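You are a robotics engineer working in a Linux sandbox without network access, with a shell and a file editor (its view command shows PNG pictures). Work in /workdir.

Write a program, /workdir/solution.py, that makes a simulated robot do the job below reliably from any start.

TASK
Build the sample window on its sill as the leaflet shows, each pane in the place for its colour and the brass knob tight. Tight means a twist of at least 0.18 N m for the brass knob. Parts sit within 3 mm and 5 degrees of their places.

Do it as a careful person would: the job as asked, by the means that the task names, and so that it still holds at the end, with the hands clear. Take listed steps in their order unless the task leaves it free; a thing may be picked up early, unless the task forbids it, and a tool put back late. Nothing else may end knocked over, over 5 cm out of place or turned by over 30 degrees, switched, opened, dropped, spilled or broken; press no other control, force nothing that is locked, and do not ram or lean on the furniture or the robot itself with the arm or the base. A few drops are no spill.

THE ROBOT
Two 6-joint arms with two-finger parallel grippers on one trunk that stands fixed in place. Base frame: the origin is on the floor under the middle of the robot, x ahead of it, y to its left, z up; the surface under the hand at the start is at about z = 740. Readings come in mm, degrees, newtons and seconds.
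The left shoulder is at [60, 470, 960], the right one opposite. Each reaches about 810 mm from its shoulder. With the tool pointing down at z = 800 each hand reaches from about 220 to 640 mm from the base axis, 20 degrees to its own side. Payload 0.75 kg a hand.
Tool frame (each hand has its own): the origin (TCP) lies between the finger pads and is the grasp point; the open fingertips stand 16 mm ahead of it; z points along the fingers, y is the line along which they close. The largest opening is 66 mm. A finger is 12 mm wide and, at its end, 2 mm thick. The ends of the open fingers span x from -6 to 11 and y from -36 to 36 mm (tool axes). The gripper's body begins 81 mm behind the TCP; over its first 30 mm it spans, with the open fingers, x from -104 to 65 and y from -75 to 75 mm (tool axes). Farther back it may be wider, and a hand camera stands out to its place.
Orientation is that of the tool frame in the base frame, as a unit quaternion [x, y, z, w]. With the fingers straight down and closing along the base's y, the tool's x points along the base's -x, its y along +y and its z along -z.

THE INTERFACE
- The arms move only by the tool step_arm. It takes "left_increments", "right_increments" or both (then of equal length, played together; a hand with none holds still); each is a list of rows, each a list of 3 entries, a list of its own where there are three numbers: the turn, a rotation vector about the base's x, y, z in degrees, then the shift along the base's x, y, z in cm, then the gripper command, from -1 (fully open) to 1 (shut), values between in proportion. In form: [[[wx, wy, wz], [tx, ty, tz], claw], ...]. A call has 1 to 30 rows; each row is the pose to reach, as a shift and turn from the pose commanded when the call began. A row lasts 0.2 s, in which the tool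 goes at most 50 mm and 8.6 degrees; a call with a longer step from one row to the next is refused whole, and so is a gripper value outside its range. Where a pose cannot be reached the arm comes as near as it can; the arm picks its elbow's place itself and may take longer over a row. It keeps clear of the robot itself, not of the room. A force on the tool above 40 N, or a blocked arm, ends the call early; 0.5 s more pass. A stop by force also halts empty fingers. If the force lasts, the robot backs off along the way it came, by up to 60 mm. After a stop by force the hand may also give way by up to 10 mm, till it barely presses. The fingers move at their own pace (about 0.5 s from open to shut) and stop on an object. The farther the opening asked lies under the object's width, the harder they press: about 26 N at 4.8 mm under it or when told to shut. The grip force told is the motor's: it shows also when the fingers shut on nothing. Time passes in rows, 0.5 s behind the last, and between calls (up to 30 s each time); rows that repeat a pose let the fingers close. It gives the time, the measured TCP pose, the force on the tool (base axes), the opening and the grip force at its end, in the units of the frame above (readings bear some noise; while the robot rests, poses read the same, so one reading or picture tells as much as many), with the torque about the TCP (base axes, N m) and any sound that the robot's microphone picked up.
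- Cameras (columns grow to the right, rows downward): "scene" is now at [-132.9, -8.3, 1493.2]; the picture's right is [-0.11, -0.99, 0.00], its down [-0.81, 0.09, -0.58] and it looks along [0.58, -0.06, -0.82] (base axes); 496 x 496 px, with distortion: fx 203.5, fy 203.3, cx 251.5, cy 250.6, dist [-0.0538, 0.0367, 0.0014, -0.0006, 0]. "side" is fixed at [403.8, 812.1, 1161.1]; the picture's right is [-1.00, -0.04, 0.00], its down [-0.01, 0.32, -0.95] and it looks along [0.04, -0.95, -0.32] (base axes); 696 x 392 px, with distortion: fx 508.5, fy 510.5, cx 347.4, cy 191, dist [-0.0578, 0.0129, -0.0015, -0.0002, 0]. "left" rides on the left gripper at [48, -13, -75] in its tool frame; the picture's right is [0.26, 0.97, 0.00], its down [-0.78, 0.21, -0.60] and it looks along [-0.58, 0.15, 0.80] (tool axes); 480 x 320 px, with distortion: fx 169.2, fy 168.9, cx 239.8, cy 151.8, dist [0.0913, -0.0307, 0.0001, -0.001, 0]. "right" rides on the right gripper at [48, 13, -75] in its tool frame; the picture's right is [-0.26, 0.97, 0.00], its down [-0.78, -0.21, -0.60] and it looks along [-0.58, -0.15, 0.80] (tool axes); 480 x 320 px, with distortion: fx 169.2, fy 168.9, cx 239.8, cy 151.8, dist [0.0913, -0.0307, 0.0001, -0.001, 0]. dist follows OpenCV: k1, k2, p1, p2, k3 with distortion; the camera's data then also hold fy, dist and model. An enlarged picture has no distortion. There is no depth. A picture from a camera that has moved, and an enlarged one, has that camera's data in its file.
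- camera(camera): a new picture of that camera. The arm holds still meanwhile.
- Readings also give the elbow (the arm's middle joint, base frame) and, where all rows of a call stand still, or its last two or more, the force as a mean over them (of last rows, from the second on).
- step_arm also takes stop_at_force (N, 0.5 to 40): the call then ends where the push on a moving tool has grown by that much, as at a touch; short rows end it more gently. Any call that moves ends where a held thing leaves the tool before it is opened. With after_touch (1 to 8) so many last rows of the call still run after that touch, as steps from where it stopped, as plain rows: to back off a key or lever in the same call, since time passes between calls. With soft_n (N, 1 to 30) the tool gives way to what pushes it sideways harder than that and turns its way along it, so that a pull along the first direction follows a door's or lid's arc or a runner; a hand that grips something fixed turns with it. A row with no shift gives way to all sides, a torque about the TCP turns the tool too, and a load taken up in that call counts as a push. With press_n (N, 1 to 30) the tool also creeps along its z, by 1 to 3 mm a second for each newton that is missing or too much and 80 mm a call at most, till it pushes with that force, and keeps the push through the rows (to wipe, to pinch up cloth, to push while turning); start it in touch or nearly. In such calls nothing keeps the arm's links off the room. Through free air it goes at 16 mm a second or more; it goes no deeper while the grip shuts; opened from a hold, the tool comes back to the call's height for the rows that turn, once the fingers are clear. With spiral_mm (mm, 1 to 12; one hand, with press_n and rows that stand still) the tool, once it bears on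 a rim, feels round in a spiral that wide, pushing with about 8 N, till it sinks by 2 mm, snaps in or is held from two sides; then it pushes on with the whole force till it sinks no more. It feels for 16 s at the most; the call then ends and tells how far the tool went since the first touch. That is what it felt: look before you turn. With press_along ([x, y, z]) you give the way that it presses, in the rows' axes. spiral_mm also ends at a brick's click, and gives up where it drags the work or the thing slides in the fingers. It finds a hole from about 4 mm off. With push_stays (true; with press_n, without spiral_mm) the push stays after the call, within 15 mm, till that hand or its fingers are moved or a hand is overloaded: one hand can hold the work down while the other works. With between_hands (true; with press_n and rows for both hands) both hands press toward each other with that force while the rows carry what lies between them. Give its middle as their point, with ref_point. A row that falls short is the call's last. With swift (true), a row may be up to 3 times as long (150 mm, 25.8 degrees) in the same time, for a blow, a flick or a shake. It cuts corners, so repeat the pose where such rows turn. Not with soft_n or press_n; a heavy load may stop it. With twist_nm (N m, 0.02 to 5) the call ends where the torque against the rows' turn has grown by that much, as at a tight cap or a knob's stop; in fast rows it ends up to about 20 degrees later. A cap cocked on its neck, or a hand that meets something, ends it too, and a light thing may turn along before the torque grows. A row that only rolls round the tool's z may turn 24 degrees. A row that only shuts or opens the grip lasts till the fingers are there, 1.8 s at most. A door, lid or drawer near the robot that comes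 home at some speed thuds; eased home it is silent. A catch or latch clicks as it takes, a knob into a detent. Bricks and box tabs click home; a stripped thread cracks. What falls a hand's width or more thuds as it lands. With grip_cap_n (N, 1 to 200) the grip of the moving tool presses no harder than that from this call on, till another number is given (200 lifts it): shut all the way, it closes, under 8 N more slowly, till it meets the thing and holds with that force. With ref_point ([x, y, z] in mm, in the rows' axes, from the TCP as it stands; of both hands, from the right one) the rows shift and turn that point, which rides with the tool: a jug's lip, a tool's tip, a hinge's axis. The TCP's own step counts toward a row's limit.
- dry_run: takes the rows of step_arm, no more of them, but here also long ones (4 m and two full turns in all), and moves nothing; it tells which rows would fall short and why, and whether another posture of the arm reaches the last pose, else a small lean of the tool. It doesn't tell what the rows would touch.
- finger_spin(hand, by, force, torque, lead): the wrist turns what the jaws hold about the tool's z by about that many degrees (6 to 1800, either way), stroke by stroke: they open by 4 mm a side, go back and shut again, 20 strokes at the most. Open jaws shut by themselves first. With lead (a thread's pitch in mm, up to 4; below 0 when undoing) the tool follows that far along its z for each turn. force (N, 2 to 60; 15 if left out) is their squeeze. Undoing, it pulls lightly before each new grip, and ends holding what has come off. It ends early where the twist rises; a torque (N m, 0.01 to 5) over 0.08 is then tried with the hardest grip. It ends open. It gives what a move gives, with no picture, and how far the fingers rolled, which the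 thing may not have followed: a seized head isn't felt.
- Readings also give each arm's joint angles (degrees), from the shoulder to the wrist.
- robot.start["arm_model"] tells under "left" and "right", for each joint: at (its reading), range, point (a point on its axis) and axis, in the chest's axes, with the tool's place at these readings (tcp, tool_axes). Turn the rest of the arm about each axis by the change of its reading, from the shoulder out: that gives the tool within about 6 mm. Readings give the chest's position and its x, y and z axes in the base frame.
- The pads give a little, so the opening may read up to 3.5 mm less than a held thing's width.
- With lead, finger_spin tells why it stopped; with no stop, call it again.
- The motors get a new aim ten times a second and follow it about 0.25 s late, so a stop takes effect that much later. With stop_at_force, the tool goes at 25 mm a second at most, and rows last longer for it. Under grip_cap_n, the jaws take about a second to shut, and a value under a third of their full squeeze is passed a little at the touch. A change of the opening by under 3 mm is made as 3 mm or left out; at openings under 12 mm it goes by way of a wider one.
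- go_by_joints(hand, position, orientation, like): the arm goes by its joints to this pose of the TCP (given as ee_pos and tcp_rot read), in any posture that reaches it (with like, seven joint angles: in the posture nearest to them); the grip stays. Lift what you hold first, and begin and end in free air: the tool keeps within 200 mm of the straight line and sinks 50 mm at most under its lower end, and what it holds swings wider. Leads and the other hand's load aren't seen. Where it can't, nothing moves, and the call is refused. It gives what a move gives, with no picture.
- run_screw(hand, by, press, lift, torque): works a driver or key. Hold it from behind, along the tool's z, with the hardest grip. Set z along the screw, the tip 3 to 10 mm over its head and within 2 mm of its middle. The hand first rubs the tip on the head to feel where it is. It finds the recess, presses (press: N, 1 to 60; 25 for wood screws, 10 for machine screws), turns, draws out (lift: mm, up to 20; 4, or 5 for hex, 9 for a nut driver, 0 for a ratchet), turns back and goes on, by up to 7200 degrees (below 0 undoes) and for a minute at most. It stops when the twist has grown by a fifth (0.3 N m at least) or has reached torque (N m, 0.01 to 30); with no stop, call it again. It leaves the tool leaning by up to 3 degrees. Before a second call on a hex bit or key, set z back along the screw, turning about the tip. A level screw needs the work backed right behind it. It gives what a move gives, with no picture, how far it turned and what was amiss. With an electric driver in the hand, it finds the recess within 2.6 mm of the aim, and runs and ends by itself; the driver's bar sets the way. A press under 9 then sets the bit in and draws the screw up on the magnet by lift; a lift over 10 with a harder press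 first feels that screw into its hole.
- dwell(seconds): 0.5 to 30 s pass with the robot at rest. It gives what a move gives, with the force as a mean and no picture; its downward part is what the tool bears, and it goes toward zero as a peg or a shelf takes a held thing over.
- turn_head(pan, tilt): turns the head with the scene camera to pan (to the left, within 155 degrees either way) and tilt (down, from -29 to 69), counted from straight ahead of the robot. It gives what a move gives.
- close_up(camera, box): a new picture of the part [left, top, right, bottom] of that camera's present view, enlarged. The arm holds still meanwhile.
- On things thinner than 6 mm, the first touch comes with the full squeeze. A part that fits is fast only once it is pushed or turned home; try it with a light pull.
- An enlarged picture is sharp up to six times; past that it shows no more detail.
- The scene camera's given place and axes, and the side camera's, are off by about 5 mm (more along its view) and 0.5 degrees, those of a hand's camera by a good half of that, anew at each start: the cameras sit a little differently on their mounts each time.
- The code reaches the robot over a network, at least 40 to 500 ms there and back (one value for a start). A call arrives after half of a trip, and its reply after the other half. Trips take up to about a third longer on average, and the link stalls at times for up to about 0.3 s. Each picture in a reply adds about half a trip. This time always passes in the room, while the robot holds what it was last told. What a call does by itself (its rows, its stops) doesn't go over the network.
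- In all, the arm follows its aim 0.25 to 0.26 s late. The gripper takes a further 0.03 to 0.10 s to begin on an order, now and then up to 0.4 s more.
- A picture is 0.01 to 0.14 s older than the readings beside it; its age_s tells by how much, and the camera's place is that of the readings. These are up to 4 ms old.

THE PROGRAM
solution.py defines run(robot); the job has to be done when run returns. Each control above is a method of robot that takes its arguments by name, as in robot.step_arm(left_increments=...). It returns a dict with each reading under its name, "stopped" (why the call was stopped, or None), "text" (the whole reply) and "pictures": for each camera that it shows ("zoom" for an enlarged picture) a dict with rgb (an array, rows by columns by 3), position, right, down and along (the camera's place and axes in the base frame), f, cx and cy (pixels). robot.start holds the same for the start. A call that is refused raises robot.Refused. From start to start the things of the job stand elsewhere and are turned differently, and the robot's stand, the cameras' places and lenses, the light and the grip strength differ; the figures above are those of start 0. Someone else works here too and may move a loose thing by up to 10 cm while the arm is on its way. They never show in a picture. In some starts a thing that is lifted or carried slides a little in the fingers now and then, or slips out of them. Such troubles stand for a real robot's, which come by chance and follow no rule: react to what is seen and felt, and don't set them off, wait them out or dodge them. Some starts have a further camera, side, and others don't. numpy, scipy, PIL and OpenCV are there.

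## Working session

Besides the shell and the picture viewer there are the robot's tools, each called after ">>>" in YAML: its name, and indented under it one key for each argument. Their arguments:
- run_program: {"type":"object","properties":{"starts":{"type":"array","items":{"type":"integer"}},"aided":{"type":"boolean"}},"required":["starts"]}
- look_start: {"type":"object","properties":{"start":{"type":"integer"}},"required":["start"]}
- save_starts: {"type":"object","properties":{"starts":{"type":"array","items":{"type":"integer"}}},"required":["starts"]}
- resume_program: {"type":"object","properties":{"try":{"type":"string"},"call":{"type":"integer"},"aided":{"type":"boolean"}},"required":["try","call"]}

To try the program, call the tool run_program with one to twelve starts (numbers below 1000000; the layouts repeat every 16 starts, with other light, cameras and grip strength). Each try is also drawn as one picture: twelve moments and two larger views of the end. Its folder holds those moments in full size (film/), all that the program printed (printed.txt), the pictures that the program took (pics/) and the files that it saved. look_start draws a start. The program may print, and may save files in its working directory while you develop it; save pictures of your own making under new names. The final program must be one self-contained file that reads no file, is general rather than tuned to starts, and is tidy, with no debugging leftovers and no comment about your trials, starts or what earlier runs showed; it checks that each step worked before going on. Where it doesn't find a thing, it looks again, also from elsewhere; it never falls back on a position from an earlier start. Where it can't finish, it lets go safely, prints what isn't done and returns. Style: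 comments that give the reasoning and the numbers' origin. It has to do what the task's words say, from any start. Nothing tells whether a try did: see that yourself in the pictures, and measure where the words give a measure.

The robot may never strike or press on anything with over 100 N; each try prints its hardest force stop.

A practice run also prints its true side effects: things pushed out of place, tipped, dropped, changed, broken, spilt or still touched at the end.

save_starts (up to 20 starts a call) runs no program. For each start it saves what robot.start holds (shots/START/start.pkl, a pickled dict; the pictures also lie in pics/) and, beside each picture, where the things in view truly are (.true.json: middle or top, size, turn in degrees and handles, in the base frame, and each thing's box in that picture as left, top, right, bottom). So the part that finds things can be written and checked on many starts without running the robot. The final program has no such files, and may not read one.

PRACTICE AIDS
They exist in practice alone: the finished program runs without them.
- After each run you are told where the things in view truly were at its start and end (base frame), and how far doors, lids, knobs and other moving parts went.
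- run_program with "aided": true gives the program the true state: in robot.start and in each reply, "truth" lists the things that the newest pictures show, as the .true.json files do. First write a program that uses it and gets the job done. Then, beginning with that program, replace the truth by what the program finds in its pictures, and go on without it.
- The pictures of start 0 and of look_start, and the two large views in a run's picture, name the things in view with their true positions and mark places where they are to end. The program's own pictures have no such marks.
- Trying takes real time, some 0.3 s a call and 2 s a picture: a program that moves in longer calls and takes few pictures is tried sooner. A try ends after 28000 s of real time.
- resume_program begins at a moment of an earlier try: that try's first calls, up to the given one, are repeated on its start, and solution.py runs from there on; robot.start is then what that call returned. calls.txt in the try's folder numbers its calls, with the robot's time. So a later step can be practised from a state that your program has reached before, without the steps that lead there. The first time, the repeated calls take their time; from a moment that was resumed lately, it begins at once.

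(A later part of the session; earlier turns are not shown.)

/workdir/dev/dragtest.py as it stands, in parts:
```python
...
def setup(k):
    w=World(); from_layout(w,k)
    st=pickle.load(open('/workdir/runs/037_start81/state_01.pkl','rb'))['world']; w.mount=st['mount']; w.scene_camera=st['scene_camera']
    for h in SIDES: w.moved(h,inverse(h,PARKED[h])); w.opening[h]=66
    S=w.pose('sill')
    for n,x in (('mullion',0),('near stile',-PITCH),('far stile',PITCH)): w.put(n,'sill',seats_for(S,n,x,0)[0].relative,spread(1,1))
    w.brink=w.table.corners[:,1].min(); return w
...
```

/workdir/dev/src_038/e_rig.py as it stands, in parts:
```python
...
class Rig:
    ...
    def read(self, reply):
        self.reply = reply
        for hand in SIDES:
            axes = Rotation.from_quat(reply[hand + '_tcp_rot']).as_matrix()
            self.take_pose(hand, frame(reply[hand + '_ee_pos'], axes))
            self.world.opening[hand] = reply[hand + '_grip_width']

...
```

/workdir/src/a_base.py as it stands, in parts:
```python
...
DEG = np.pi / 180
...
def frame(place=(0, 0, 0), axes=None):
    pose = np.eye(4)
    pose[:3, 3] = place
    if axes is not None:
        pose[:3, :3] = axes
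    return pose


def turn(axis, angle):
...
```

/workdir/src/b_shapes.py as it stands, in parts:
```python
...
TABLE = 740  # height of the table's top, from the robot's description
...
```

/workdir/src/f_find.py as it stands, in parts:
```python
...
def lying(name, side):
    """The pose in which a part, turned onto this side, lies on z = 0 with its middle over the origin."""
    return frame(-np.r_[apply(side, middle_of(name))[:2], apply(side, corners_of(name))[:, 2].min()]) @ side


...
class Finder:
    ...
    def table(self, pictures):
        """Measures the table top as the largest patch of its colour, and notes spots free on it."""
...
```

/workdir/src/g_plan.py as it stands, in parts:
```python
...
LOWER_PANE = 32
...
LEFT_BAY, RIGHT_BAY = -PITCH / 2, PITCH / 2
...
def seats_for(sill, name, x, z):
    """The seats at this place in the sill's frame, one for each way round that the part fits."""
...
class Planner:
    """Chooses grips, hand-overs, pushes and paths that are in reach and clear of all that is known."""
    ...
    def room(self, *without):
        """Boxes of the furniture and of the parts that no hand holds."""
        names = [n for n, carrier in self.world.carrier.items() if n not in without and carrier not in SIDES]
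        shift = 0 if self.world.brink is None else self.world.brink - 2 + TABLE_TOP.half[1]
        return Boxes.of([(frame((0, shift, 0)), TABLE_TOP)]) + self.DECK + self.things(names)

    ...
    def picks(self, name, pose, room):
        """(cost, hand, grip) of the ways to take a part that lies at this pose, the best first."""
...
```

```bash
cd /workdir; cat src/e_rig.py; cat dev/devtools.py; sed -n 1,60p dev/layouts.py | cut -c1-220
```

```text
# ---------------------------------------------------------------- moving and looking

# Each joint stops this far short of its aim (dry friction), and gravity holds it this far off;
# both were read from slow sweeps. The sag is learnt further from every free move.
FRICTION = np.radians([.17, 1.25, .38, .22, .3, .1])
SAG = np.radians([0, -1.4, -.4, 0, 0, 0])
# Every row that moves lands off by chance, by this much (standard deviation of repeated moves).
SCATTER = spread(.4, .1)
FULL_OPENING = 66


class Setback(Exception):
    """A step did not work out; the job looks again and takes it anew."""


def between(a, b, share):
    """The pose that share of the way from a to b."""
    return a @ nudge(gap(a, b) * share)


class Rig:
    """The robot's controls, in terms of true poses."""

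    def __init__(self, robot):
        self.robot, self.world = robot, World()
        self.aim, self.sag = {}, {hand: SAG.copy() for hand in SIDES}
        self.claw, self.bite = dict.fromkeys(SIDES, -1.), dict.fromkeys(SIDES, 0)
        self.lenses = robot.start['pictures']
        self.read(robot.start)
        for hand in SIDES:
            self.aim[hand] = self.world.joints[hand]
            self.world.mount[hand] = inv(forward(hand, self.aim[hand])) @ camera_pose(self.lenses[hand])
        self.world.scene_camera = camera_pose(self.lenses['scene'])

    def read(self, reply):
        self.reply = reply
        for hand in SIDES:
            axes = Rotation.from_quat(reply[hand + '_tcp_rot']).as_matrix()
            self.take_pose(hand, frame(reply[hand + '_ee_pos'], axes))
            self.world.opening[hand] = reply[hand + '_grip_width']

    def take_pose(self, hand, pose):
        q = inverse(hand, pose)
        if not np.isnan(q).any():
            self.world.moved(hand, q)

    def play(self, hand, aims):
        """Sends joint aims as rows. False if the robot cut them short."""
        # A call takes 30 rows of up to 50 mm and 8.6 degrees each.
        steps = [self.aim[hand]]
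        for aim in aims:
            step = gap(forward(hand, steps[-1]), forward(hand, aim))
            count = int(max(norm(step[:3]) / 45, norm(step[3:]) / (7.5 * DEG))) + 1
            steps += list(np.linspace(steps[-1], aim, count + 1)[1:])
        for first in range(1, len(steps), 30):
            start, rows = forward(hand, self.aim[hand]), []
            for aim in steps[first:first + 30]:
                pose = forward(hand, aim)
                swing = Rotation.from_matrix(pose[:3, :3] @ start[:3, :3].T).as_rotvec(degrees=True)
                rows.append([swing.tolist(), ((pose - start)[:3, 3] / 10).tolist(), self.claw[hand]])
            self.read(self.robot.step_arm(**{hand + '_increments': rows}))
            self.aim[hand] = aim
            cut = self.reply['stopped'] or any(s in self.reply['text'] for s in ('now the measured', 'out of reach'))
            if cut:
                # Rows count from the commanded pose, which a cut leaves unknown; so it is set anew.
                self.aim[hand] = self.world.joints[hand] + self.sag[hand]
                with contextlib.suppress(self.robot.Refused):
                    self.jump(hand, forward(hand, self.aim[hand]))
            # The thinnest part is 5 mm, so fingers that close by half of that have lost theirs.
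            for side in SIDES:
                name = self.world.held(side)
                if name and self.claw[side] == 1 and self.world.opening[side] < self.bite[side] - 2.5:
                    self.world.forget(name)
                    raise Setback(f'the {name} slipped out of the {side} hand')
            if cut:
                return False
        return True

    def leads(self, hand, path):
        """The aims for a path of joint readings, each ahead by its friction, and that friction's sign."""
        aims, last, drive = [], self.world.joints[hand], np.zeros(6)
        for q in path:
            drive = np.clip(drive + (q - last) / (.08 * DEG), -1, 1)
            aims.append(q + self.sag[hand] + FRICTION * drive)
            last = q
        return aims, drive

    def glide(self, hand, path, free=True):
        """Follows joint readings and ends with no joint strained. free: nothing is touched on the way."""
        aims, drive = self.leads(hand, path)
        done = self.play(hand, aims + aims[-1:] * 2 + [path[-1] + self.sag[hand]])
        if done and free:
            self.sag[hand] += .5 * (np.abs(drive) > .9) * np.clip(path[-1] - self.world.joints[hand], -DEG, DEG)
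        return done

    def travel(self, hand, corners):
        """Goes through joint readings at up to 30 mm and 6 degrees a row, easing in and out."""
        path = []
        for a, b in zip([self.world.joints[hand]] + corners, corners):
            poses = [forward(hand, q) for q in np.linspace(a, b, 9)]
            steps = np.array([gap(p, q) for p, q in zip(poses, poses[1:])])
            count = int(8 * max(norm(steps[:, :3], 1).max() / 30, norm(steps[:, 3:], 1).max() / (6 * DEG))) + 2
            t = np.arange(1, count + 1) / count
            path += list(a + (b - a) * (t - np.sin(2 * np.pi * t) / (4 * np.pi))[:, None])
        if not self.glide(hand, path):
            raise Setback(f'the {hand} arm was stopped on its way')

    def slide(self, hand, target, step=8, free=True, start=None):
        """Moves the tool along a straight line to a true pose, step mm a row."""
        start = self.world.pose(hand) if start is None else start
        way = gap(start, target)
        count = int(max(norm(way[:3]) / step, norm(way[3:]) / (step * .4 * DEG))) + 1
        path = [self.world.readings_for(hand, between(start, target, k / count)) for k in range(1, count + 1)]
        if min(map(joint_room, path)) < -2 * DEG:
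            raise Setback(f'the {hand} arm cannot reach there')
        return self.glide(hand, path, free)

    def reach(self, hand, target, points, tolerance, step=5):
        """Slides to a pose, and corrects until points of the tool are within tolerance of theirs."""
        for attempt in range(8):
            if not self.slide(hand, target, step):
                break
            miss = apply(self.world.pose(hand), points) - apply(target, points)
            if norm(miss * (1, 1, .6), 1).max() < tolerance * (1 + attempt / 8):
                return
        raise Setback(f'the {hand} hand does not get to its place')

    def swoop(self, hand, target, trim, tips):
        """Rises, then comes down on a pose so that every joint slides in the last row.

        A row's scatter is a few tenths of a mm only if all joints follow it; with some of them
        stuck it grows to 2 mm. trim: what earlier swoops fell short by. Gives this one's share.
        """
        q, pose = self.world.readings_for(hand, target), target
        scatter = norm([self.world.readings_for(hand, pose @ nudge(d)) - q for d in np.diag(SCATTER)], 0)
        down = q - self.world.readings_for(hand, raised(pose, 1))
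        way = np.where(down + scatter * (0, .1, .1, 0, 0, 0) > 0, 1, -1)
        for height in range(4, 20):
            stroke = way * np.maximum(4 * scatter, np.abs(down) * height)
            if (apply(forward(hand, q - stroke), tips) - apply(forward(hand, q), tips))[:, 2].min() > 3:
                break
        aim, slack = q + self.sag[hand] + FRICTION * way + trim, 2 * FRICTION * way
        top = aim - slack - 1.6 * stroke
        self.play(hand, [top, top, top + slack * (0, .5, 0, 0, 0, 0), top + slack * (.5, .9, .5, .5, .5, .5),
                         aim - stroke, aim, aim])
        self.feel(hand)
        return q - self.world.joints[hand]

    def dip(self, hand, depth):
        """One row straight down from a swoop's end, whose joints have no slack left to take up."""
        q = self.world.joints[hand]
        aim = self.aim[hand] + self.world.readings_for(hand, raised(self.world.pose(hand), -depth)) - q
        self.play(hand, [aim, aim])

    def grip(self, hand, opening, rows=4):
        """Sets the fingers' opening (0: shut with full force), and notes what it comes to."""
        self.claw[hand], self.bite[hand] = float(np.clip(1 - 2 * opening / FULL_OPENING, -1, 1)), 0
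        self.play(hand, [self.aim[hand]] * rows)
        self.bite[hand] = self.world.opening[hand]

    def twist(self, hand, point):
        """The torque (N m) on the tool about the upright through a point, from the last reply."""
        lever = (self.world.pose(hand)[:3, 3] - point) / 1000
        return self.reply[hand + '_moment'][2] + np.cross(lever, self.reply[hand + '_contact_force'])[2]

    def jump(self, hand, pose):
        """Goes by joints to a pose as read; after that the commanded pose is known exactly."""
        q, sign = inverse(hand, pose), -SIDES[hand]
        like = np.insert(np.degrees(q) * [sign, 1, 1, sign, 1, sign], 2, 0)
        self.read(self.robot.go_by_joints(hand=hand, position=pose[:3, 3].tolist(), like=like.tolist(),
                                          orientation=Rotation.from_matrix(pose[:3, :3]).as_quat().tolist()))
        self.aim[hand] = q

    def pixels(self, camera, points):
        """Where points fall in the camera's own, distorted picture, and which of them it shows."""
        lens = self.lenses[camera]
        seen = apply(inv(self.world.camera(camera)[0]), points)
        flat = seen[:, :2] / np.maximum(seen[:, 2:], 1)
        r2 = np.minimum((flat ** 2).sum(1, keepdims=True), 2.5)
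        k1, k2 = lens.get('dist', (0, 0))[:2]
        pixels = flat * (1 + k1 * r2 + k2 * r2 ** 2) * lens['f'] + [lens['cx'], lens['cy']]
        return pixels, (seen[:, 2] > 10) & (pixels > 0).all(1) & (pixels < lens['rgb'].shape[1::-1]).all(1)

    def shoot(self, camera, points=None, margin=0):
        """A close-up of some points and margin mm round them (None if out of view), or of all."""
        size = np.array(self.lenses[camera]['rgb'].shape[1::-1])
        low, high = np.zeros(2), size
        if points is not None:
            shifts = np.vstack([np.zeros(3), np.eye(3), -np.eye(3)]) * margin
            pixels, shown = self.pixels(camera, (np.reshape(points, (-1, 1, 3)) + shifts).reshape(-1, 3))
            if not shown.any():
                return None
            low, high = pixels[shown].min(0), pixels[shown].max(0)
        span = size * np.clip(((high - low) / size).max(), 1 / 6, 1)  # sharp up to six times
        corner = np.clip((low + high - span) / 2, 0, size - span)
        reply = self.robot.close_up(camera=camera, box=np.round(np.r_[corner, corner + span]).astype(int).tolist())
        picture = dict(reply['pictures']['zoom'], camera=camera)
        if camera in SIDES:
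            self.take_pose(camera, camera_pose(picture) @ inv(self.world.mount[camera]))
        return dict(picture, joints=dict(self.world.joints), opening=dict(self.world.opening))

    def feel(self, hand):
        """Reads the hand's pose from a picture, which gives it with less noise than a move does."""
        self.shoot(hand)

    def shots(self, *views):
        """Close-ups, each given as shoot's arguments."""
        return [picture for picture in (self.shoot(*view) for view in views) if picture]


# ---- development only
import pickle, copy, time, os
np.set_printoptions(precision=2, suppress=True, linewidth=200)
class Tap:
    def __init__(s, robot):
        s._r = robot; s.start = robot.start; s.Refused = robot.Refused; s.calls = []; s.n = 0
    def __getattr__(s, k):
        f = getattr(s._r, k)
        def call(**a):
            r = f(**a); s.n += 1
            s.calls.append((k, a, {x: v for x, v in r.items() if x != 'pictures'}))
            extra = [x for x in r.get('text', '').split('\n') if x and not x.startswith(('left_', 'right_', 'clock', 'chest', 'head pan', 'left joints allow', 'right joints allow', 'stops so far'))] if k not in ('close_up', 'camera') else []
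            if extra or r.get('stopped'): print('   #%d' % s.n, k, r.get('stopped'), extra)
            return r
        return call
LOOKS = []
def overlay(world, p, scale=1):
    cam = world.camera(p['camera'], p['joints'])[0]; sc = world.scene(p)
    im = cv2.resize(p['rgb'], None, fx=scale, fy=scale, interpolation=cv2.INTER_CUBIC).copy()
    e = visible_edges(p, cam, sc, set(world.carrier) | set(SIDES))
    for u in e['pixel']: cv2.circle(im, tuple(np.round(((u + .5) * scale - .5) * 8).astype(int).tolist()), 6, (255, 0, 0), -1, cv2.LINE_AA, 3)
    return im
_absorb = World.absorb
TAP = [None]
def absorb(self, pictures, names=None):
    before = copy.deepcopy({k: v.corners if k == 'table' else v for k, v in self.__dict__.items()}); t = time.process_time()
    out = _absorb(self, pictures, names)
    t = time.process_time() - t
    if TAP[0] is not None:
        n = len(LOOKS); LOOKS.append(0)
        with open('looks.pkl', 'ab') as f: pickle.dump(dict(before=before, pictures=[dict(p, rgb=cv2.imencode('.png', p['rgb'], [16, 1])[1]) if not p.get('_seen') else p['_seen'] for p in pictures], names=names, call=TAP[0].n, out={k: tuple(v) for k, v in out.items()}), f)
        for k, p in enumerate(pictures): p.setdefault('_seen', (n, k))
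        print('  look %d (#%d) %.1fs' % (n, TAP[0].n, t), ' '.join(p['camera'][0] for p in pictures), ', '.join('%s %d %.2f' % (k, *v[:2]) for k, v in sorted(out.items())))
        ims = [overlay(self, p) for p in pictures[:4]]; H = max(i.shape[0] for i in ims)
        cv2.imwrite('look%03d.jpg' % n, np.hstack([np.pad(i, ((0, H - i.shape[0]), (0, 4), (0, 0))) for i in ims])[..., ::-1], [1, 88])
    return out
World.absorb = absorb
def dump(tap, extra=None):
    pickle.dump(dict(calls=tap.calls, start=tap.start, extra=extra), open('log.pkl', 'wb'))
def at(x, y, z, yaw): return frame((x, y, z)) @ turn('z', yaw * DEG)
def from_truth(world, things):
    kind = {'window mullion': ('mullion', 768), 'frosted pane': ('frosted', 781), 'bronze pane': ('bronze', 781), 'tinted pane': ('blue', 781), 'solar pane': ('green', 781), 'head rail': ('rail', 749), 'brass knob': ('knob', 740), 'post block': ('post block', 768), 'window sill': ('sill', 770), 'pane block': ('pane block', 760)}
    stiles = ['near stile', 'far stile']; bars = ['first bar', 'second bar']
    for t in sorted(things, key=lambda t: t['centre'][0]):
        if t['name'] == 'window stile': n, z = stiles.pop(0), 768
        elif t['name'] == 'glazing bar': n, z = bars.pop(0), 748
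        elif t['name'] in kind: n, z = kind[t['name']]
        else: continue
        world.put(n, None, at(*t['centre'][:2], z, t['yaw']), spread((3, 3, .5), (.2, .2, 2)))
def desc(hand,g,pose):
    T=pose@g.pose; c=apply(g.pose,(0,0,PAD))
    return '%s w%d at(%d,%d) tilt %d az %d cam%s'%(hand[0].upper(),g.width,round(c[0]),round(c[2]),round(np.degrees(np.arccos(np.clip(-T[2,2],-1,1)))),round(np.degrees(np.arctan2(T[1,2],T[0,2]))),'up' if T[2,0]>.05 else 'dn' if T[2,0]<-.05 else '')
def which_layout(truth):
    c={t['name']:t['centre'] for t in truth}
    return min(LAY,key=lambda k:sum(norm(np.array(c[n][:2])-LAY[k][i][:2]) for i,n in enumerate(('window sill','post block','pane block')) if n in c))
def save_state(job, tap, label):
    d = dict(table=job.world.table.corners, seated={k: vars(v) for k, v in job.seats.items()}, world={k: v for k, v in job.world.__dict__.items() if k != 'table'}, rig={k: v for k, v in job.rig.__dict__.items() if k not in ('robot', 'world', 'reply')},
             job={k: v for k, v in job.__dict__.items() if k not in ('robot', 'rig', 'world', 'planner', 'finder', 'seats')}, call=tap.n)
    d['rig']['lenses'] = {c: dict(p, rgb=np.broadcast_to(np.uint8(0), p['rgb'].shape).shape) for c, p in d['rig']['lenses'].items()}
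    dump(tap); pickle.dump(d, open('state_%s.pkl' % label.replace(' ', '_'), 'wb')); print('== %s (call %d, %.0f s)' % (label, tap.n, job.rig.reply['clock']))
def load_state(tap, blob):
    import base64, zlib
    d = pickle.loads(zlib.decompress(base64.b64decode(blob))); job = Job.__new__(Job); rig = Rig.__new__(Rig); w = World(); w.__dict__.update(d['world'])
    rig.__dict__.update(d['rig']); rig.lenses = {c: dict(p, rgb=np.zeros(p['rgb'], np.uint8)) for c, p in rig.lenses.items()}
    rig.robot, rig.world = tap, w; job.__dict__.update(d['job']); job.robot, job.rig, job.world, job.planner = tap, rig, w, Planner(w); job.finder = Finder(w); w.table = Solid(d['table'], 'table'); job.seats = {k: Seat.__new__(Seat) for k in d['seated']}; [vars(job.seats[k]).update(v) for k, v in d['seated'].items()]; tap.n = d['call']
    rig.read(tap.dwell(seconds=.5)); return job

def load_log(d):
    L = pickle.load(open(d + '/log.pkl', 'rb')) if os.path.exists(d + '/log.pkl') else {}
    if 'looks' not in L:
        L['looks'] = looks = []
        with open(d + '/looks.pkl', 'rb') as f:
            while f.peek(1):
                k = pickle.load(f); k['pictures'] = [looks[p[0]]['pictures'][p[1]] if isinstance(p, tuple) else dict(p, rgb=cv2.imdecode(p['rgb'], 1)) for p in k['pictures']]; looks.append(k)
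    return L
# sill, post block, pane block, rail, bar, bar, knob
LAY = {
0:((525,-10),(577,264,-80),(538,-294,-88),(427,-16,-96),(359,83,-92),(336,-92,-134),(412,176)),
1:((475,-60),(419,223,-96),(529,-334,-90),(381,-78,-86),(340,367,-174),(294,-259,122),(287,2)),
2:((475,40),(476,344,-97),(443,-257,-93),(339,7,-84),(248,105,88),(247,-49,95),(307,211)),
3:((525,-60),(583,254,-60),(511,-403,-66),(418,-72,-90),(299,-149,-97),(365,-93,-94),(400,-264)),
4:((425,40),(427,298,-82),(416,-286,-89),(300,27,-93),(315,415,-7),(362,-162,180),(538,20)),
5:((525,-60),(567,198,-108),(543,-409,-123),(420,-93,-85),(386,156,-84),(346,-315,36),(359,-22)),
6:((425,90),(395,352,-72),(374,-254,-90),(311,98,-94),(229,68,78),(322,-133,23),(551,77)),
7:((475,-110),(503,176,-73),(546,-413,-72),(361,-74,92),(282,-97,-77),(582,-158,-100),(573,4)),
8:((575,-60),(487,247,-104),(609,-345,-97),(457,-20,-94),(401,106,87),(380,-116,-102),(677,-183)),
9:((525,-110),(436,206,-103),(600,-453,-67),(410,-112,-99),(629,-88,98),(438,-549,-83),(392,-370)),
10:((425,-10),(327,303,-67),(418,-357,-83),(302,-6,-86),(581,205,-51),(272,-196,-2),(544,-69)),
11:((525,90),(406,405,-93),(585,-192.5,-80),(416,110,-98),(314,232,114),(400,-129,0),(636,255)),
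12:((575,40),(661,342,-112),(591,-260,-57),(480,85,-92),(395,82,143),(397,-151,24),(393,-22)),
13:((425,40),(503,328,-93),(399,-296,-65),(312,104,94),(234,22,-116),(559,-126,40),(326,410)),
14:((425,90),(326,369,-73),(469,-211,-116),(306,116,-92),(570,310,-128),(310,-134,-87),(228,-188)),
15:((575,-10),(583,312,-74),(626,-323,-80),(464,-103,91),(387,123,-123),(402,-252,-72),(392,-44))}
def layout_poses(k):
    s,pb,nb,r,b1,b2,kn=LAY[k%16]; P={}
    P['sill']=at(*s,770,-90); P['post block']=B=at(*pb[:2],768,pb[2]); P['pane block']=N=at(*nb[:2],760,nb[2])
    P['near stile']=B@at(0,-70,0,180); P['mullion']=B; P['far stile']=B@at(0,70,0,0)
    for c,y in zip(('bronze','green','frosted','blue'),(-75,-25,25,75)): P[c]=N@at(0,y,21,0)
    P['rail']=at(*r[:2],749,r[2]); P['first bar']=at(*b1[:2],748,b1[2]); P['second bar']=at(*b2[:2],748,b2[2]); P['knob']=at(*kn,740,0)
    return P
def from_layout(world,k):
    P=layout_poses(k); sx,sy=LAY[k%16][0]
    for n,T in P.items():
        b='post block' if n in ('near stile','mullion','far stile') else 'pane block' if n in OPACITY else None
        if b: world.put(n,b,inv(P[b])@T,spread((.6,.6,.3),(.7,.7,1)))
        else: world.put(n,None,T,spread((3,3,.4),(.15,.15,2)))
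    world.put('leaflet',None,at(sx+270,sy,740,-90),spread(.01,.01)); world.put('level',None,at(sx+215,sy-570,740,-2),spread(.01,.01))
    world.free_spots=sorted([p for p in itertools.product(range(240,500,30),range(-300,301,40)) if p[0]>sx-200],key=lambda p:np.hypot(p[0]-300,p[1]))
    world.table=box((sx-250,sx+470),pm(640,sy),(720,740),'table')
```

```bash
cd /workdir; sed -n 140,448p src/f_find.py; sed -n 1,141p src/b_shapes.py | grep -n -i -E "HAND_BODY|FINGER|DECK|LENS|def lying|FALLS|def spins" 
```

```text
    points, normals = skin.points @ axes + poses[:, None, :3, 3], skin.normals @ axes
    for sight in sights:
        back = sight.camera[:3, 3] - points
        index, shown = sight.index(points)
        distance = norm(back, 2)
        facing = np.maximum((normals * back).sum(2), 0) / distance * shown
        angle = facing * skin.area / np.maximum(distance, 400) ** 2  # a few points close by must not outweigh the rest
        sums = sums + np.array([angle * sight.gain[skin.stuffs, index], angle, facing / len(skin.points)])
        views = views + (facing > 0)
    return (sums / np.maximum(views, 1)).sum(2) if sights else np.zeros((3, len(poses)))


def first_of_each(cells):
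    return np.sort(np.unique(cells, axis=0, return_index=True)[1])


class Finder:
    """Finds things by the colours that they would give the pictures; the edge fit then refines."""

    def __init__(self, world):
        self.world = world

    def sights(self, pictures, fine=False):
        return [s for s in (Sight(self.world, p, fine) for p in pictures) if s.usable]

    def table(self, pictures):
        """Measures the table top as the largest patch of its colour, and notes spots free on it."""
        cells = np.array([[(x, y, TABLE) for y in range(-900, 901, 10)] for x in range(170, 1200, 10)])
        bare = np.zeros(cells.shape[:2], bool)
        for sight in self.sights(pictures):
            index, shown = sight.index(cells)
            bare |= shown & (sight.likely[0, index] > BARE)
        patches = ndimage.label(ndimage.binary_opening(bare, np.ones((3, 3))))[0]
        top = patches == 1 + np.bincount(patches.ravel(), minlength=2)[1:].argmax()
        if top.sum() < 1000:
            raise Setback('the table is not in sight')
        xs, ys = cells[top.sum(1) > 20, 0, 0], cells[0, top.sum(0) > 15, 1]
        self.world.table = box((xs[0], xs[-1]), (ys[0], ys[-1]), (TABLE - 20, TABLE), 'table')
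        spots = cells[::3, ::4][ndimage.binary_erosion(top, np.ones((5, 5)))[::3, ::4], :2]
        self.world.free_spots = sorted(spots[norm(spots - (300, 0), 1) < 350], key=lambda p: norm(p - (300, 0)))

    def brink(self, pictures):
        """Measures to a millimetre where the table's colour ends on the right, near its front corner."""
        low, high = self.world.table.corners.min(0), self.world.table.corners.max(0)
        cells = np.array([[(low[0] + x, low[1] + y, TABLE) for x in range(40, 200, 4)] for y in range(40, -41, -1)])
        votes = np.zeros(len(cells))
        for sight in self.sights(pictures, True):
            index, shown = sight.index(cells)
            votes += (shown * np.sign(sight.likely[0, index] - BARE)).sum(1)
        last = np.cumsum(votes).argmax()
        print('   brink', cells[last, 0, 1], votes.astype(int)[max(0, last - 6):last + 7], votes[:last].mean(), votes[last:].mean())  # dbg
        if not 5 < last < len(cells) - 5:
            raise Setback("the table's edge is not in sight")
        self.world.brink = cells[last, 0, 1]
        self.world.table = box((low[0], high[0]), (self.world.brink, high[1]), (low[2], TABLE), 'table')

    def relief(self):
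        """A map, in 2 mm cells, of the height of the table and of what stands on it."""
        heights = np.full((600, 900), TABLE, np.float32)
        names = [n for n, carrier in self.world.carrier.items() if carrier not in SIDES and n != 'leaflet']
        solids = [apply(pose, s.corners) for _, pose, s in self.world.pieces(names)]
        for corners in sorted(solids, key=lambda c: c[:, 2].max()):
            cells = np.round(corners[:, 1::-1] / 2 + (450, 0)).astype(np.int32)
            cv2.fillConvexPoly(heights, cv2.convexHull(cells), float(corners[:, 2].max()))
        return ndimage.grey_erosion(heights, 3)

    def search(self, name, pictures, rests, guise, ghosts=(), fallen=False, leaning=False):
        """(gain, pose) of an unknown thing for each rest in which something is like it, the best first.

        rests: the ways that it may lie, each within a quarter turn; guise: its (pose, solid) pieces;
        ghosts: poses at which it only seemed to be; fallen, leaning: it may lie, or lean, on other things.
        """
        rng, table, sights = self.world.rng, self.world.table, self.sights(pictures)
        solids = [Solid(apply(pose, s.corners), s.stuff) for pose, s in guise]
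        rough, fine, found = Skin(solids, 150), Skin(solids, 700), []
        stuff, relief = np.bincount(rough.stuffs).argmax(), self.relief()
        outline = np.vstack([rough.points] + [s.corners for s in solids])

        def settled(states, rest):
            """Poses for states (place on the table, yaw, two angles of lean), and how well each is propped."""
            poses = np.tile(np.eye(4), (len(states), 1, 1))
            poses[:, :3, :3] = Rotation.from_euler('ZYX', states[:, 2:]).as_matrix()
            poses[:, :2, 3], poses[:, 2, 3] = states[:, :2], TABLE
            poses = poses @ rest
            if not fallen:
                return poses, 1
            points = outline @ poses[:, :3, :3].transpose(0, 2, 1) + poses[:, None, :3, 3]
            cells = np.clip(points[..., :2] / 2 + (.5, 450.5), 0, np.subtract(relief.shape, 1)).astype(int)
            gaps = points[..., 2] - relief[cells[..., 0], cells[..., 1]]
            poses[:, 2, 3] -= gaps.min(1)
            # A thing at rest touches down on every side of its middle.
            halves = apply(rest, outline)[:, :2].T
            tottering = np.max([gaps[:, half > 3].min(1) for half in (*halves, *-halves)], 0) - gaps.min(1)
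            return poses, np.exp(-tottering / 25)

        # The leaflet's white margin would pass for a bar, so the obstacles' feet are shunned as well.
        obstacles = self.world.pieces(OBSTACLES & set(self.world.carrier))
        shunned = [(pose, s.half[:2] + 35 * (not fallen)) for _, pose, s in obstacles] + [(pose, 40) for pose in ghosts]

        def allowed(states):
            places = np.c_[states[:, :2], np.full(len(states), TABLE)]
            good = (np.abs(places - table.middle)[:, :2] < table.half[:2] + 5).all(1)
            for pose, half in shunned:
                good &= (np.abs(apply(inv(pose), places)[:, :2]) > half).any(1)
            return states[good]

        for rest in rests:
            points = apply(rest, rough.points[rough.stuffs == stuff])
            length, height = np.ptp(points, axis=0).max(), TABLE + points[:, 2].mean()
            hints = [s.hints(stuff, height + up) for s in sights for up in (0, 25)[:1 + fallen]]
            hints = rng.permutation(allowed(np.vstack([np.zeros((0, 3))] + hints)[:, :2]))
            hints = hints[first_of_each(hints // (length / 20 + 3))][:500]
            if not len(hints):
                continue
            turning = name != 'knob'  # it is round
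            wobble = np.r_[1, 1, max(.6 * DEG, 2 / length) * np.array([turning, leaning, leaning])]
            yaws = np.radians(range(-85, 90, 10) if turning else [0])
            states = np.array([(*p, yaw, 0, 0) for p in hints for yaw in yaws])
            # The 30 best states breed in ever smaller steps (mm).
            for size in np.repeat((12, 8, 5, 3, 2, 1.5, 1, 0), 1 + 2 * leaning):
                poses, propped = settled(states, rest)
                gains = judge(sights, rough if size > 4 else fine, poses)[0]
                states = states[np.argsort(-gains * propped ** (size < 8))]
                best = states[first_of_each(states / (1, 1, DEG, DEG, DEG) // (2 * size + .1))[:30]]
                brood = np.repeat(best, 10, 0) + rng.normal(size=(10 * len(best), 5)) * size * wobble
                states = allowed(np.vstack([best, brood]))
            poses, propped = settled(best[:1], rest)
            gain, angle, share = judge(sights, fine, poses)[:, 0]
            print('   search', name, round(gain / (angle + 1e-9), 1), round(share, 2))  # dbg
            # Things in plain view gain 3 to 6 a pixel, and show a quarter of their skin.
            if gain > 1.8 * angle and share > .08:
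                found.append((gain * np.mean(propped), poses[0]))
        return sorted(found, key=lambda f: -f[0])

    def find(self, names, pictures):
        """Enters in the estimate those of these unknown things that the pictures show standing.

        The one that explains most goes first, so that no small thing is seen in a large one.
        """
        gains, ghosts = {name: np.inf for name in names if PARTS[name] in STANDING}, {name: [] for name in names}
        while gains:
            name = max(gains, key=gains.get)
            # Half a turn changes no thing's look, so its own y is taken to point away from the robot.
            rests = [frame((0, 0, STANDING[PARTS[name]])) @ turn('z', -np.pi / 2)]
            found = self.search(name, pictures, rests, [(np.eye(4), s) for s in GUISES[PARTS[name]]], ghosts[name])
            gains[name], pose = found[0] if found else (0, None)
            if pose is None or gains[name] == max(gains.values()):
                ghosts[name].append(pose)
                if pose is None or self.enter(name, pose, pictures) or len(ghosts[name]) > 2:
                    del gains[name]

    def lock_on(self, hand, looks):
        """Fits an arm's errors, still degrees wide, to its first looks (lists of pictures).

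        The fingers are fitted to all looks at once, as a dark background misleads in a single one.
        The first look may lock on wrong edges too. Then under 0.55 of all edges match, else over
        0.6, so the fit is begun from each look in turn.
        """
        world, now, results = self.world, self.world.joints[hand], []
        world.absorb(sum(looks, []), [hand])
        before = world.snapshot()
        for first in range(len(looks)):
            world.restore(before)
            shares = []
            for pictures in looks[first:] + looks[:first]:
                world.moved(hand, pictures[0]['joints'][hand])
                seen = world.absorb(pictures, set(world.carrier) - OBSTACLES).values()
                shares.append(sum(m.count * m.share for m in seen) / max(1, sum(m.count for m in seen)))
            world.moved(hand, now)
            results.append((np.mean(shares), world.snapshot()))
            print('   lock', hand, np.array(shares))  # dbg
            if min(shares) > .58 and np.mean(shares) > .67:
                break
        world.restore(max(results, key=lambda r: r[0])[1])

    def reconsider(self, name, pictures, guesses, favour=1.06):
        """Tries other poses of a part against pictures, and enters the best unless the present one is.

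        A guess is the arguments of World.put. Gives the winner's Match.
        """
        world, before, results = self.world, self.world.snapshot(), []
        for guess in [None] * (name in world.carrier) + guesses:
            if guess:
                world.put(name, *guess)
            match = world.absorb(pictures)[name]
            fitted = guess and (guess[0], world.relative[name], *guess[2:])
            results.append((match.score * (1 if guess else favour), match, fitted))
            world.restore(before)
        print('   reconsider', name, ' '.join('%.1f(%d %.2f)' % (r[0], *r[1][:2]) for r in results))  # dbg
        _, match, guess = max(results, key=lambda r: r[0], default=(0, Match(), None))
        if guess:
            world.put(name, *guess)
        return match

    @contextlib.contextmanager
    def without(self, name):
        """Leaves a part out of the estimate for a while, so that its pixels count as unexplained."""
        before = self.world.snapshot()
        self.world.forget(name)
        yield
        self.world.restore(before)

    def lies(self, name, pictures):
        """The poses, flat and leaning, at which the colours of a fallen part fit the pictures best."""
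        rests = [lying(name, side) for side in FALLS[PARTS[name]]]
        guise = [(np.eye(4), s) for s in SHAPES[PARTS[name]]]
        with self.without(name):
            found = [f for leaning in {False, name != 'knob'}
                     for f in self.search(name, pictures, rests, guise, fallen=True, leaning=leaning)]
        found.sort(key=lambda f: -f[0])
        return [pose for gain, pose in found if gain > .6 * found[0][0]]

    def poise(self, pose, pictures):
        """How a fallen knob lies near a pose, by its outline and its bore; brass glints, so its edges mislead."""
        with self.without('knob'):
            sights = self.sights(pictures, True)

        def rest(state):
            side = turn('z', state[2]) @ turn('y', state[3])
            return frame(foot_of('knob', pose) + (*state[:2], 0)) @ lying('knob', side)

        # States: shift, heading, tilt and odds. It rests on its foot, its side or its top, unless it
        # leans on something, which is less likely; the way that it seemed to lie so far is favoured.
        states = [(0, 0, heading * DEG, tilt * DEG, .97 if tilt % 90 else 1) for tilt in (0, 45, 90, 135, 180)
                  for heading in range(0, 360, 30 if tilt % 180 else 360)]
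        if 'knob' in self.world.fallen and 'knob' in self.world.carrier:
            x, y, z = self.world.pose('knob')[:3, 2]
            states.append((0, 0, np.arctan2(y, x), np.arctan2(np.hypot(x, y), z), 1.01))
        for size, count in zip((3, 2, 2, 1.5, 1, 1, .5, .5, .3), (39, 39, 20, 12, 8, 6, 4, 3, 2)):
            states = np.array(states[:count])
            steps = self.world.rng.normal(size=(max(6, 80 // count), *states.shape))
            steps *= size * np.array([1, 1, 6 * DEG, 6 * DEG, 0])
            steps[0], steps[:, np.abs(np.sin(2 * states[:, 3])) < .1, 3] = 0, 0
            tries = (states + steps).reshape(-1, 5)
            gains = (sum(s.trace([rest(t) for t in tries]) for s in sights) * tries[:, 4]).reshape(len(steps), -1)
            states = (states + steps)[gains.argmax(0), range(len(states))][np.argsort(-gains.max(0))]
            if count == 8: print('   poise', ' '.join('%.0f(%.0f %.0f)' % (g, *s[2:4] / DEG) for g, s in zip(-np.sort(-gains.max(0)), states)))  # dbg
        best = rest(states[0])
        swing = Rotation.align_vectors(best[:3, 2], pose[:3, 2])[0].as_matrix()  # so that it keeps its spin
        return frame(best[:3, 3], swing @ pose[:3, :3])

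    def resettle(self, name, poses, pictures):
        """Enters the likeliest way in which a fallen part rests at one of these poses. Gives its Match."""
        if name == 'knob' and poses:
            poses = [self.poise(poses[0], pictures)]
            self.world.forget(name)
        return self.reconsider(name, pictures, [guess for pose in poses for guess in rests_like(name, pose)])

    def stayed(self, name, pictures):
        """Fits the estimate to pictures, and tells whether a thing on the table is where it was.

        Its colours may show it elsewhere; then the place where more of its edges match is kept.
        """
        world, was = self.world, self.world.pose(name)
        if name in world.fallen:
            self.resettle(name, [was], pictures)
        before, here = world.snapshot(), world.pose(name)
        count, share, _ = world.absorb(pictures)[name]
        kept = world.snapshot()
        guise = [(inv(world.pose(name)) @ pose, s) for _, pose, s in world.pieces([name, *world.load_of(name)])]
        world.forget(name)
        found = self.search(name, pictures, [frame((0, 0, here[2, 3] - TABLE), here[:3, :3])], guise)
        if not found and count > 10 and share < .45:
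            if name == 'sill' or name in LOADS:  # too large to be lost, so merely hidden
                world.restore(before)
            return False
        for _, pose in found:
            world.restore(before)
            self.stand(name, pose)
            if world.absorb(pictures)[name].share > max(share + .06, .45):
                print('   MOVED', name, share, gap(was, world.pose(name)) / spread(1, 1))  # dbg
                kept = world.snapshot()
        world.restore(kept)
        return norm(gap(was, world.pose(name)) / spread(8, 10 if name == 'knob' else 6)) < 1

    def stand(self, name, pose):
        """Enters a thing as lying on the table, which leaves only its place and yaw in doubt."""
        self.world.put(name, None, pose, np.full(6, 1e-3))
        self.world.loosen(name, spread((4, 4, .4), (.15, .15, 3)), frame(axes=pose[:3, :3].T))

    def enter(self, name, pose, pictures):
        """Fits a found thing's edges, or, if they are not there, drops it again and gives False."""
        world, before = self.world, self.world.snapshot()
        self.stand(name, pose)
        if name in LOADS:
            self.load(name, pictures)
        elif name in OBSTACLES:
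            world.absorb(pictures, [name])
        elif world.absorb(pictures)[name].share < .55:
            print('   dropped', name)  # dbg
            world.restore(before)
        return name in world.carrier

    def load(self, block, pictures):
        """Tells which part stands in which of a block's slots, and which way the stiles' grooves face."""
        world, names, slots, sights = self.world, LOADS[block], SLOTS[block], self.sights(pictures, True)
        poses = world.pose(block) @ np.array(slots)
        gains = np.array([judge(sights, Skin(MARKS[PARTS[n]], 500), poses)[0] for n in names])
        order = max(itertools.permutations(range(len(slots))), key=lambda o: gains[range(len(names)), o].sum())
        for name, k in zip(names, order):
            world.put(name, block, slots[k], spread((.6, .6, .3), (.7, .7, 1)))
        world.absorb(pictures)
        sights = self.sights(pictures, True)
        for name in set(names) & set(STILES):
            print('   groove',np.array([sum(s.groove(world.pose(name) @ way) for s in sights) for way in turns('z', 0, 180)]))  # dbg
            way = max(turns('z', 0, 180), key=lambda way: sum(s.groove(world.pose(name) @ way) for s in sights))
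            world.put(name, block, world.relative[name] @ way, spread((.6, .6, .3), (.7, .7, 1)))


7:           'robot': (45, 43, 43), 'finger': (40, 38, 38), 'unknown': (120, 115, 105),
84:DECK = box((-300, 157), pm(700), (700, 883), 'robot')  # the platform on which the arms stand
86:# The gripper in its tool frame, measured in pictures of it; a finger's y counts from its pad.
87:FINGER_TIP = [((-4.2, 5.85), (-.3, 1.1), 16), ((-18.5, 14), (3.6, 19.4), -25)]
88:FINGER_ROOT = [((-20, 15), (3.6, 20), -25), ((-28, 26), (4, 26), -36), ((-26, 22), (5, 27), -48),
90:FINGER_BOXES = [((-6, 7), (0, 3.5), (11, 16)), ((-8.5, 8.5), (0, 6.5), (4, 11)), ((-12, 10.5), (0, 11), (-6, 4)),
93:HAND_BODY = [box((-35, 28), pm(76), (-95, -69), 'robot'), box((-40, 25), pm(26), (-135, -95), 'robot'),
95:LENS_BOX = {hand: box((25, 68), pm(16, -15 * side), (-98, -70), 'robot') for hand, side in SIDES.items()}
97:FINGER_SOLIDS = [loft(FINGER_TIP, 'finger'), loft(FINGER_ROOT, 'robot')]
98:FINGER_BLOCKS = [box(*b, 'robot') for b in FINGER_BOXES]
101:def fingers(tool, opening, solids):
102:    """(pose, solid) of both fingers; the second is the mirror image of the first."""
```

```bash
cd /workdir; cat dev/lib.py | head -30; cat > dev/edgetest.py <<'E'
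exec(open('/workdir/dev/dragtest.py').read().split('rng=')[0])
name='frosted'
for k in map(int,sys.argv[1:]):
    w=setup(k); P=Planner(w); front=w.table.corners[:,0].min(); room=P.room(name)
    seats=seats_for(w.pose('sill'),name,LEFT_BAY,LOWER_PANE)
    print('layout',k,'front',front,'brink',w.brink)
    for yaw in (0,30,60,90,120,150):
        row=[]
        for x in np.arange(front+30,620,60):
            r='-'
            for inset in 30,24,18,12:
                pose=frame((x,w.brink+inset+4,TABLE))@lying(name,turn('z',yaw*DEG)@turn('x',np.pi/2))
                p=P.picks(name,pose,room)
                if p: r='%d/%d/%.1f'%(inset,len(p),p[0][0]); break
            row.append('%d:%s'%(x,r))
        print('  yaw',yaw,' '.join(row),flush=True)
E
(timeout 500 python3 dev/edgetest.py 4 6 > /tmp/e1.txt 2>&1 &) ; timeout 500 python3 dev/edgetest.py 9 12 ; sleep 5; cat /tmp/e1.txt
```

```text
import glob,sys
exec(''.join(open(f).read() for f in sorted(glob.glob('/workdir/src/[a-y]_*.py'))+['/workdir/dev/devtools.py']))
from PIL import Image
def grid(ims,cols,out):
    H=max(i.shape[0] for i in ims); W=max(i.shape[1] for i in ims)
    ims=[np.pad(i,((0,H-i.shape[0]),(0,W-i.shape[1]),(0,0))) for i in ims]; ims+=[ims[0]*0]*(-len(ims)%cols)
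    Image.fromarray(np.vstack([np.hstack(ims[i:i+cols]) for i in range(0,len(ims),cols)])).save(out)
layout 9 front 275.0 brink -750.0
  yaw 0 305:- 365:- 425:- 485:- 545:- 605:-
  yaw 30 305:- 365:- 425:- 485:- 545:- 605:-
  yaw 60 305:- 365:- 425:- 485:- 545:- 605:-
  yaw 90 305:- 365:- 425:- 485:- 545:- 605:-
  yaw 120 305:- 365:- 425:- 485:- 545:- 605:-
  yaw 150 305:- 365:- 425:- 485:- 545:- 605:-
layout 12 front 325.0 brink -600.0
  yaw 0 355:- 415:- 475:- 535:- 595:-
  yaw 30 355:24/2/5.3 415:24/3/5.3 475:24/1/5.4 535:12/1/5.5 595:-
  yaw 60 355:30/2/5.3 415:30/2/5.3 475:30/1/5.5 535:- 595:-
  yaw 90 355:24/1/5.5 415:24/2/4.8 475:18/2/4.9 535:- 595:-
  yaw 120 355:30/2/5.3 415:30/2/5.3 475:30/1/5.5 535:- 595:-
  yaw 150 355:24/2/5.3 415:24/1/5.4 475:12/2/4.4 535:- 595:-
layout 4 front 175.0 brink -600.0
  yaw 0 205:- 265:- 325:- 385:- 445:- 505:- 565:-
  yaw 30 205:- 265:- 325:24/1/5.5 385:24/2/5.3 445:24/2/5.4 505:24/1/5.5 565:-
  yaw 60 205:- 265:- 325:30/1/5.4 385:30/3/5.3 445:30/1/5.4 505:18/2/4.9 565:-
  yaw 90 205:- 265:- 325:24/1/4.9 385:24/2/4.8 445:24/1/5.5 505:18/1/5.5 565:-
  yaw 120 205:- 265:- 325:30/1/5.4 385:30/2/5.3 445:30/1/5.4 505:18/1/5.4 565:-
  yaw 150 205:- 265:- 325:24/2/5.3 385:24/3/5.3 445:24/1/5.5 505:- 565:-
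layout 6 front 175.0 brink -550.0
  yaw 0 205:- 265:12/1/4.4 325:- 385:- 445:- 505:- 565:-
  yaw 30 205:- 265:- 325:24/1/5.4 385:24/2/5.3 445:24/4/5.3 505:24/2/5.3 565:12/1/5.4
  yaw 60 205:- 265:30/1/5.5 325:30/2/5.3 385:30/4/5.3 445:30/3/5.3 505:30/1/5.4 565:-
  yaw 90 205:- 265:24/2/4.8 325:24/5/4.7 385:24/8/4.6 445:24/4/4.7 505:24/1/5.5 565:-
```

View /workdir/start0/pics/000_scene.png

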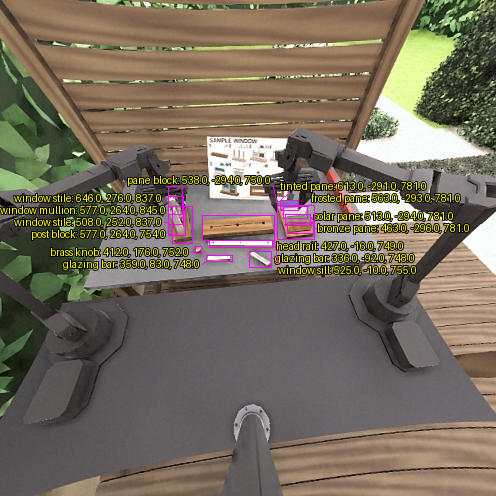

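```bash
cd /workdir; ls runs | tail -15; ls runs/038_start108 | head -20; ls runs/038_start108/film; cat runs/038_start108/printed.txt | head -20; wc -l runs/038_start108/calls.txt; grep -n "def \|^class " src/a_base.py src/b_shapes.py src/d_world.py; sed -n 100,141p src/b_shapes.py
```

```text
036_start67
036_start68
036_start69
037_start81
037_start87
037_start89
037_start93
038_start100
038_start101
038_start102
038_start104
038_start108
038_start96
038_start98
038_start99
calls.txt
film
film.png
pics
printed.txt
solution.py
00_0s.png
01_45s.png
02_75s.png
03_105s.png
04_169s.png
05_226s.png
06_266s.png
07_340s.png
08_433s.png
09_540s.png
10_687s.png
11_900s.png
Setback: the frosted slipped out of the right hand.
Setback: the frosted is out of reach.
Setback: the frosted is out of reach.
Setback: the frosted is out of reach.
Setback: the frosted is out of reach.
Setback: the frosted is out of reach.
Setback: the frosted is out of reach.
Setback: the frosted is out of reach.
Stopped, because the frosted is out of reach.
Not done: the blue is not in its place; the first bar is not in its place; the frosted is not in its place; the green is not in its place; the knob is not in its place; the rail is not in its place; the second bar is not in its place; the knob is not tight.
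497 runs/038_start108/calls.txt
src/a_base.py:28:def norm(v, axis=None):
src/a_base.py:32:def unit(v):
src/a_base.py:36:def frame(place=(0, 0, 0), axes=None):
src/a_base.py:44:def turn(axis, angle):
src/a_base.py:53:def turns(axis, *degrees):
src/a_base.py:60:def inv(pose):
src/a_base.py:64:def apply(pose, points):
src/a_base.py:68:def raised(pose, height):
src/a_base.py:72:def backed(pose, distance):
src/a_base.py:77:def nudge(step):
src/a_base.py:82:def gap(a, b):
src/a_base.py:88:def adjoint(pose):
src/a_base.py:96:def spread(shift, degrees):
src/a_base.py:115:def shoulder(hand):
src/a_base.py:119:def chain(hand, q):
src/a_base.py:128:def forward(hand, q):
src/a_base.py:132:def inverse(hand, pose):
src/a_base.py:147:def joint_room(q):
src/a_base.py:152:def pointing(place, heading, tilt):
src/b_shapes.py:13:class Solid:
src/b_shapes.py:16:    def __init__(self, corners, stuff):
src/b_shapes.py:27:def box(xs, ys, zs, stuff):
src/b_shapes.py:31:def loft(sections, stuff):
src/b_shapes.py:36:def lathe(x, profile, stuff, sides=16):
src/b_shapes.py:43:def pm(size, middle=0):
src/b_shapes.py:55:def post(core, top):
src/b_shapes.py:101:def fingers(tool, opening, solids):
src/b_shapes.py:107:class Boxes:
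src/b_shapes.py:110:    def __init__(self, middle, axes, half):
src/b_shapes.py:114:    def of(cls, pieces):
src/b_shapes.py:120:    def at(self, pose):
src/b_shapes.py:123:    def __add__(self, other):
src/b_shapes.py:126:    def clearance(self, other, enough=40):
src/d_world.py:20:def corners_of(name):
src/d_world.py:25:def middle_of(name):
src/d_world.py:30:class World:
src/d_world.py:36:    def __init__(self):
src/d_world.py:51:    def snapshot(self):
src/d_world.py:54:    def restore(self, snapshot):
src/d_world.py:57:    def bent_chain(self, hand, q):
src/d_world.py:67:    def locate(self, name, joints=None):
src/d_world.py:83:    def camera(self, camera, joints=None):
src/d_world.py:96:    def pose(self, name):
src/d_world.py:99:    def readings_for(self, hand, pose):
src/d_world.py:108:    def put(self, name, carrier, relative, sizes, about=np.eye(4)):
src/d_world.py:114:    def load_of(self, carrier):
src/d_world.py:117:    def forget(self, name):
src/d_world.py:123:    def loosen(self, name, sizes, about=np.eye(4)):
src/d_world.py:128:    def moved(self, hand, q):
src/d_world.py:138:    def held(self, hand):
src/d_world.py:141:    def pieces(self, names, joints=None):
src/d_world.py:145:    def scene(self, picture):
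src/d_world.py:159:    def measure(self, picture, names, root):
src/d_world.py:175:    def absorb(self, pictures, names=None):

def fingers(tool, opening, solids):
    """(pose, solid) of both fingers; the second is the mirror image of the first."""
    pad = frame((0, opening / 2, 0))
    return [(pose, s) for pose in (tool @ pad, tool @ np.diag([1., -1, 1, 1]) @ pad) for s in solids]


class Boxes:
    """Oriented boxes, for clearance tests."""

    def __init__(self, middle, axes, half):
        self.middle, self.axes, self.half = middle, axes, half

    @classmethod
    def of(cls, pieces):
        pieces = [(pose, s) for pose, s in pieces if s.stuff != 'hole']
        return cls(np.array([apply(pose, s.middle) for pose, s in pieces]).reshape(-1, 3),
                   np.array([pose[:3, :3] for pose, _ in pieces]).reshape(-1, 3, 3),
                   np.array([s.half for _, s in pieces]).reshape(-1, 3))

    def at(self, pose):
        return Boxes(apply(pose, self.middle), pose[:3, :3] @ self.axes, self.half)

    def __add__(self, other):
        return Boxes(*(np.concatenate([getattr(self, k), getattr(other, k)]) for k in ('middle', 'axes', 'half')))

    def clearance(self, other, enough=40):
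        """A lower bound of the distance (separating axes), negative if they overlap."""
        offset = other.middle[None] - self.middle[:, None]
        outside = np.abs(np.einsum('abi,bij->abj', offset, other.axes)) - other.half
        i, j = np.nonzero(norm(np.maximum(outside, 0), 2) - norm(self.half, 1)[:, None] < enough)
        if not len(i):
            return enough
        a, b = self.axes[i].transpose(0, 2, 1), other.axes[j].transpose(0, 2, 1)
        u, v = a[:, :, None], b[:, None]
        across = (u[..., [1, 2, 0]] * v[..., [2, 0, 1]] - u[..., [2, 0, 1]] * v[..., [1, 2, 0]]).reshape(-1, 9, 3)
        ways = np.concatenate([a, b, across / np.maximum(norm(across, 2), 1e-3)[..., None]], 1)
        apart = (np.abs(ways @ offset[i, j][..., None]) - np.abs(ways @ self.axes[i]) @ self.half[i][..., None]
                 - np.abs(ways @ other.axes[j]) @ other.half[j][..., None])
        return min(enough, apart.max(1).min())
```

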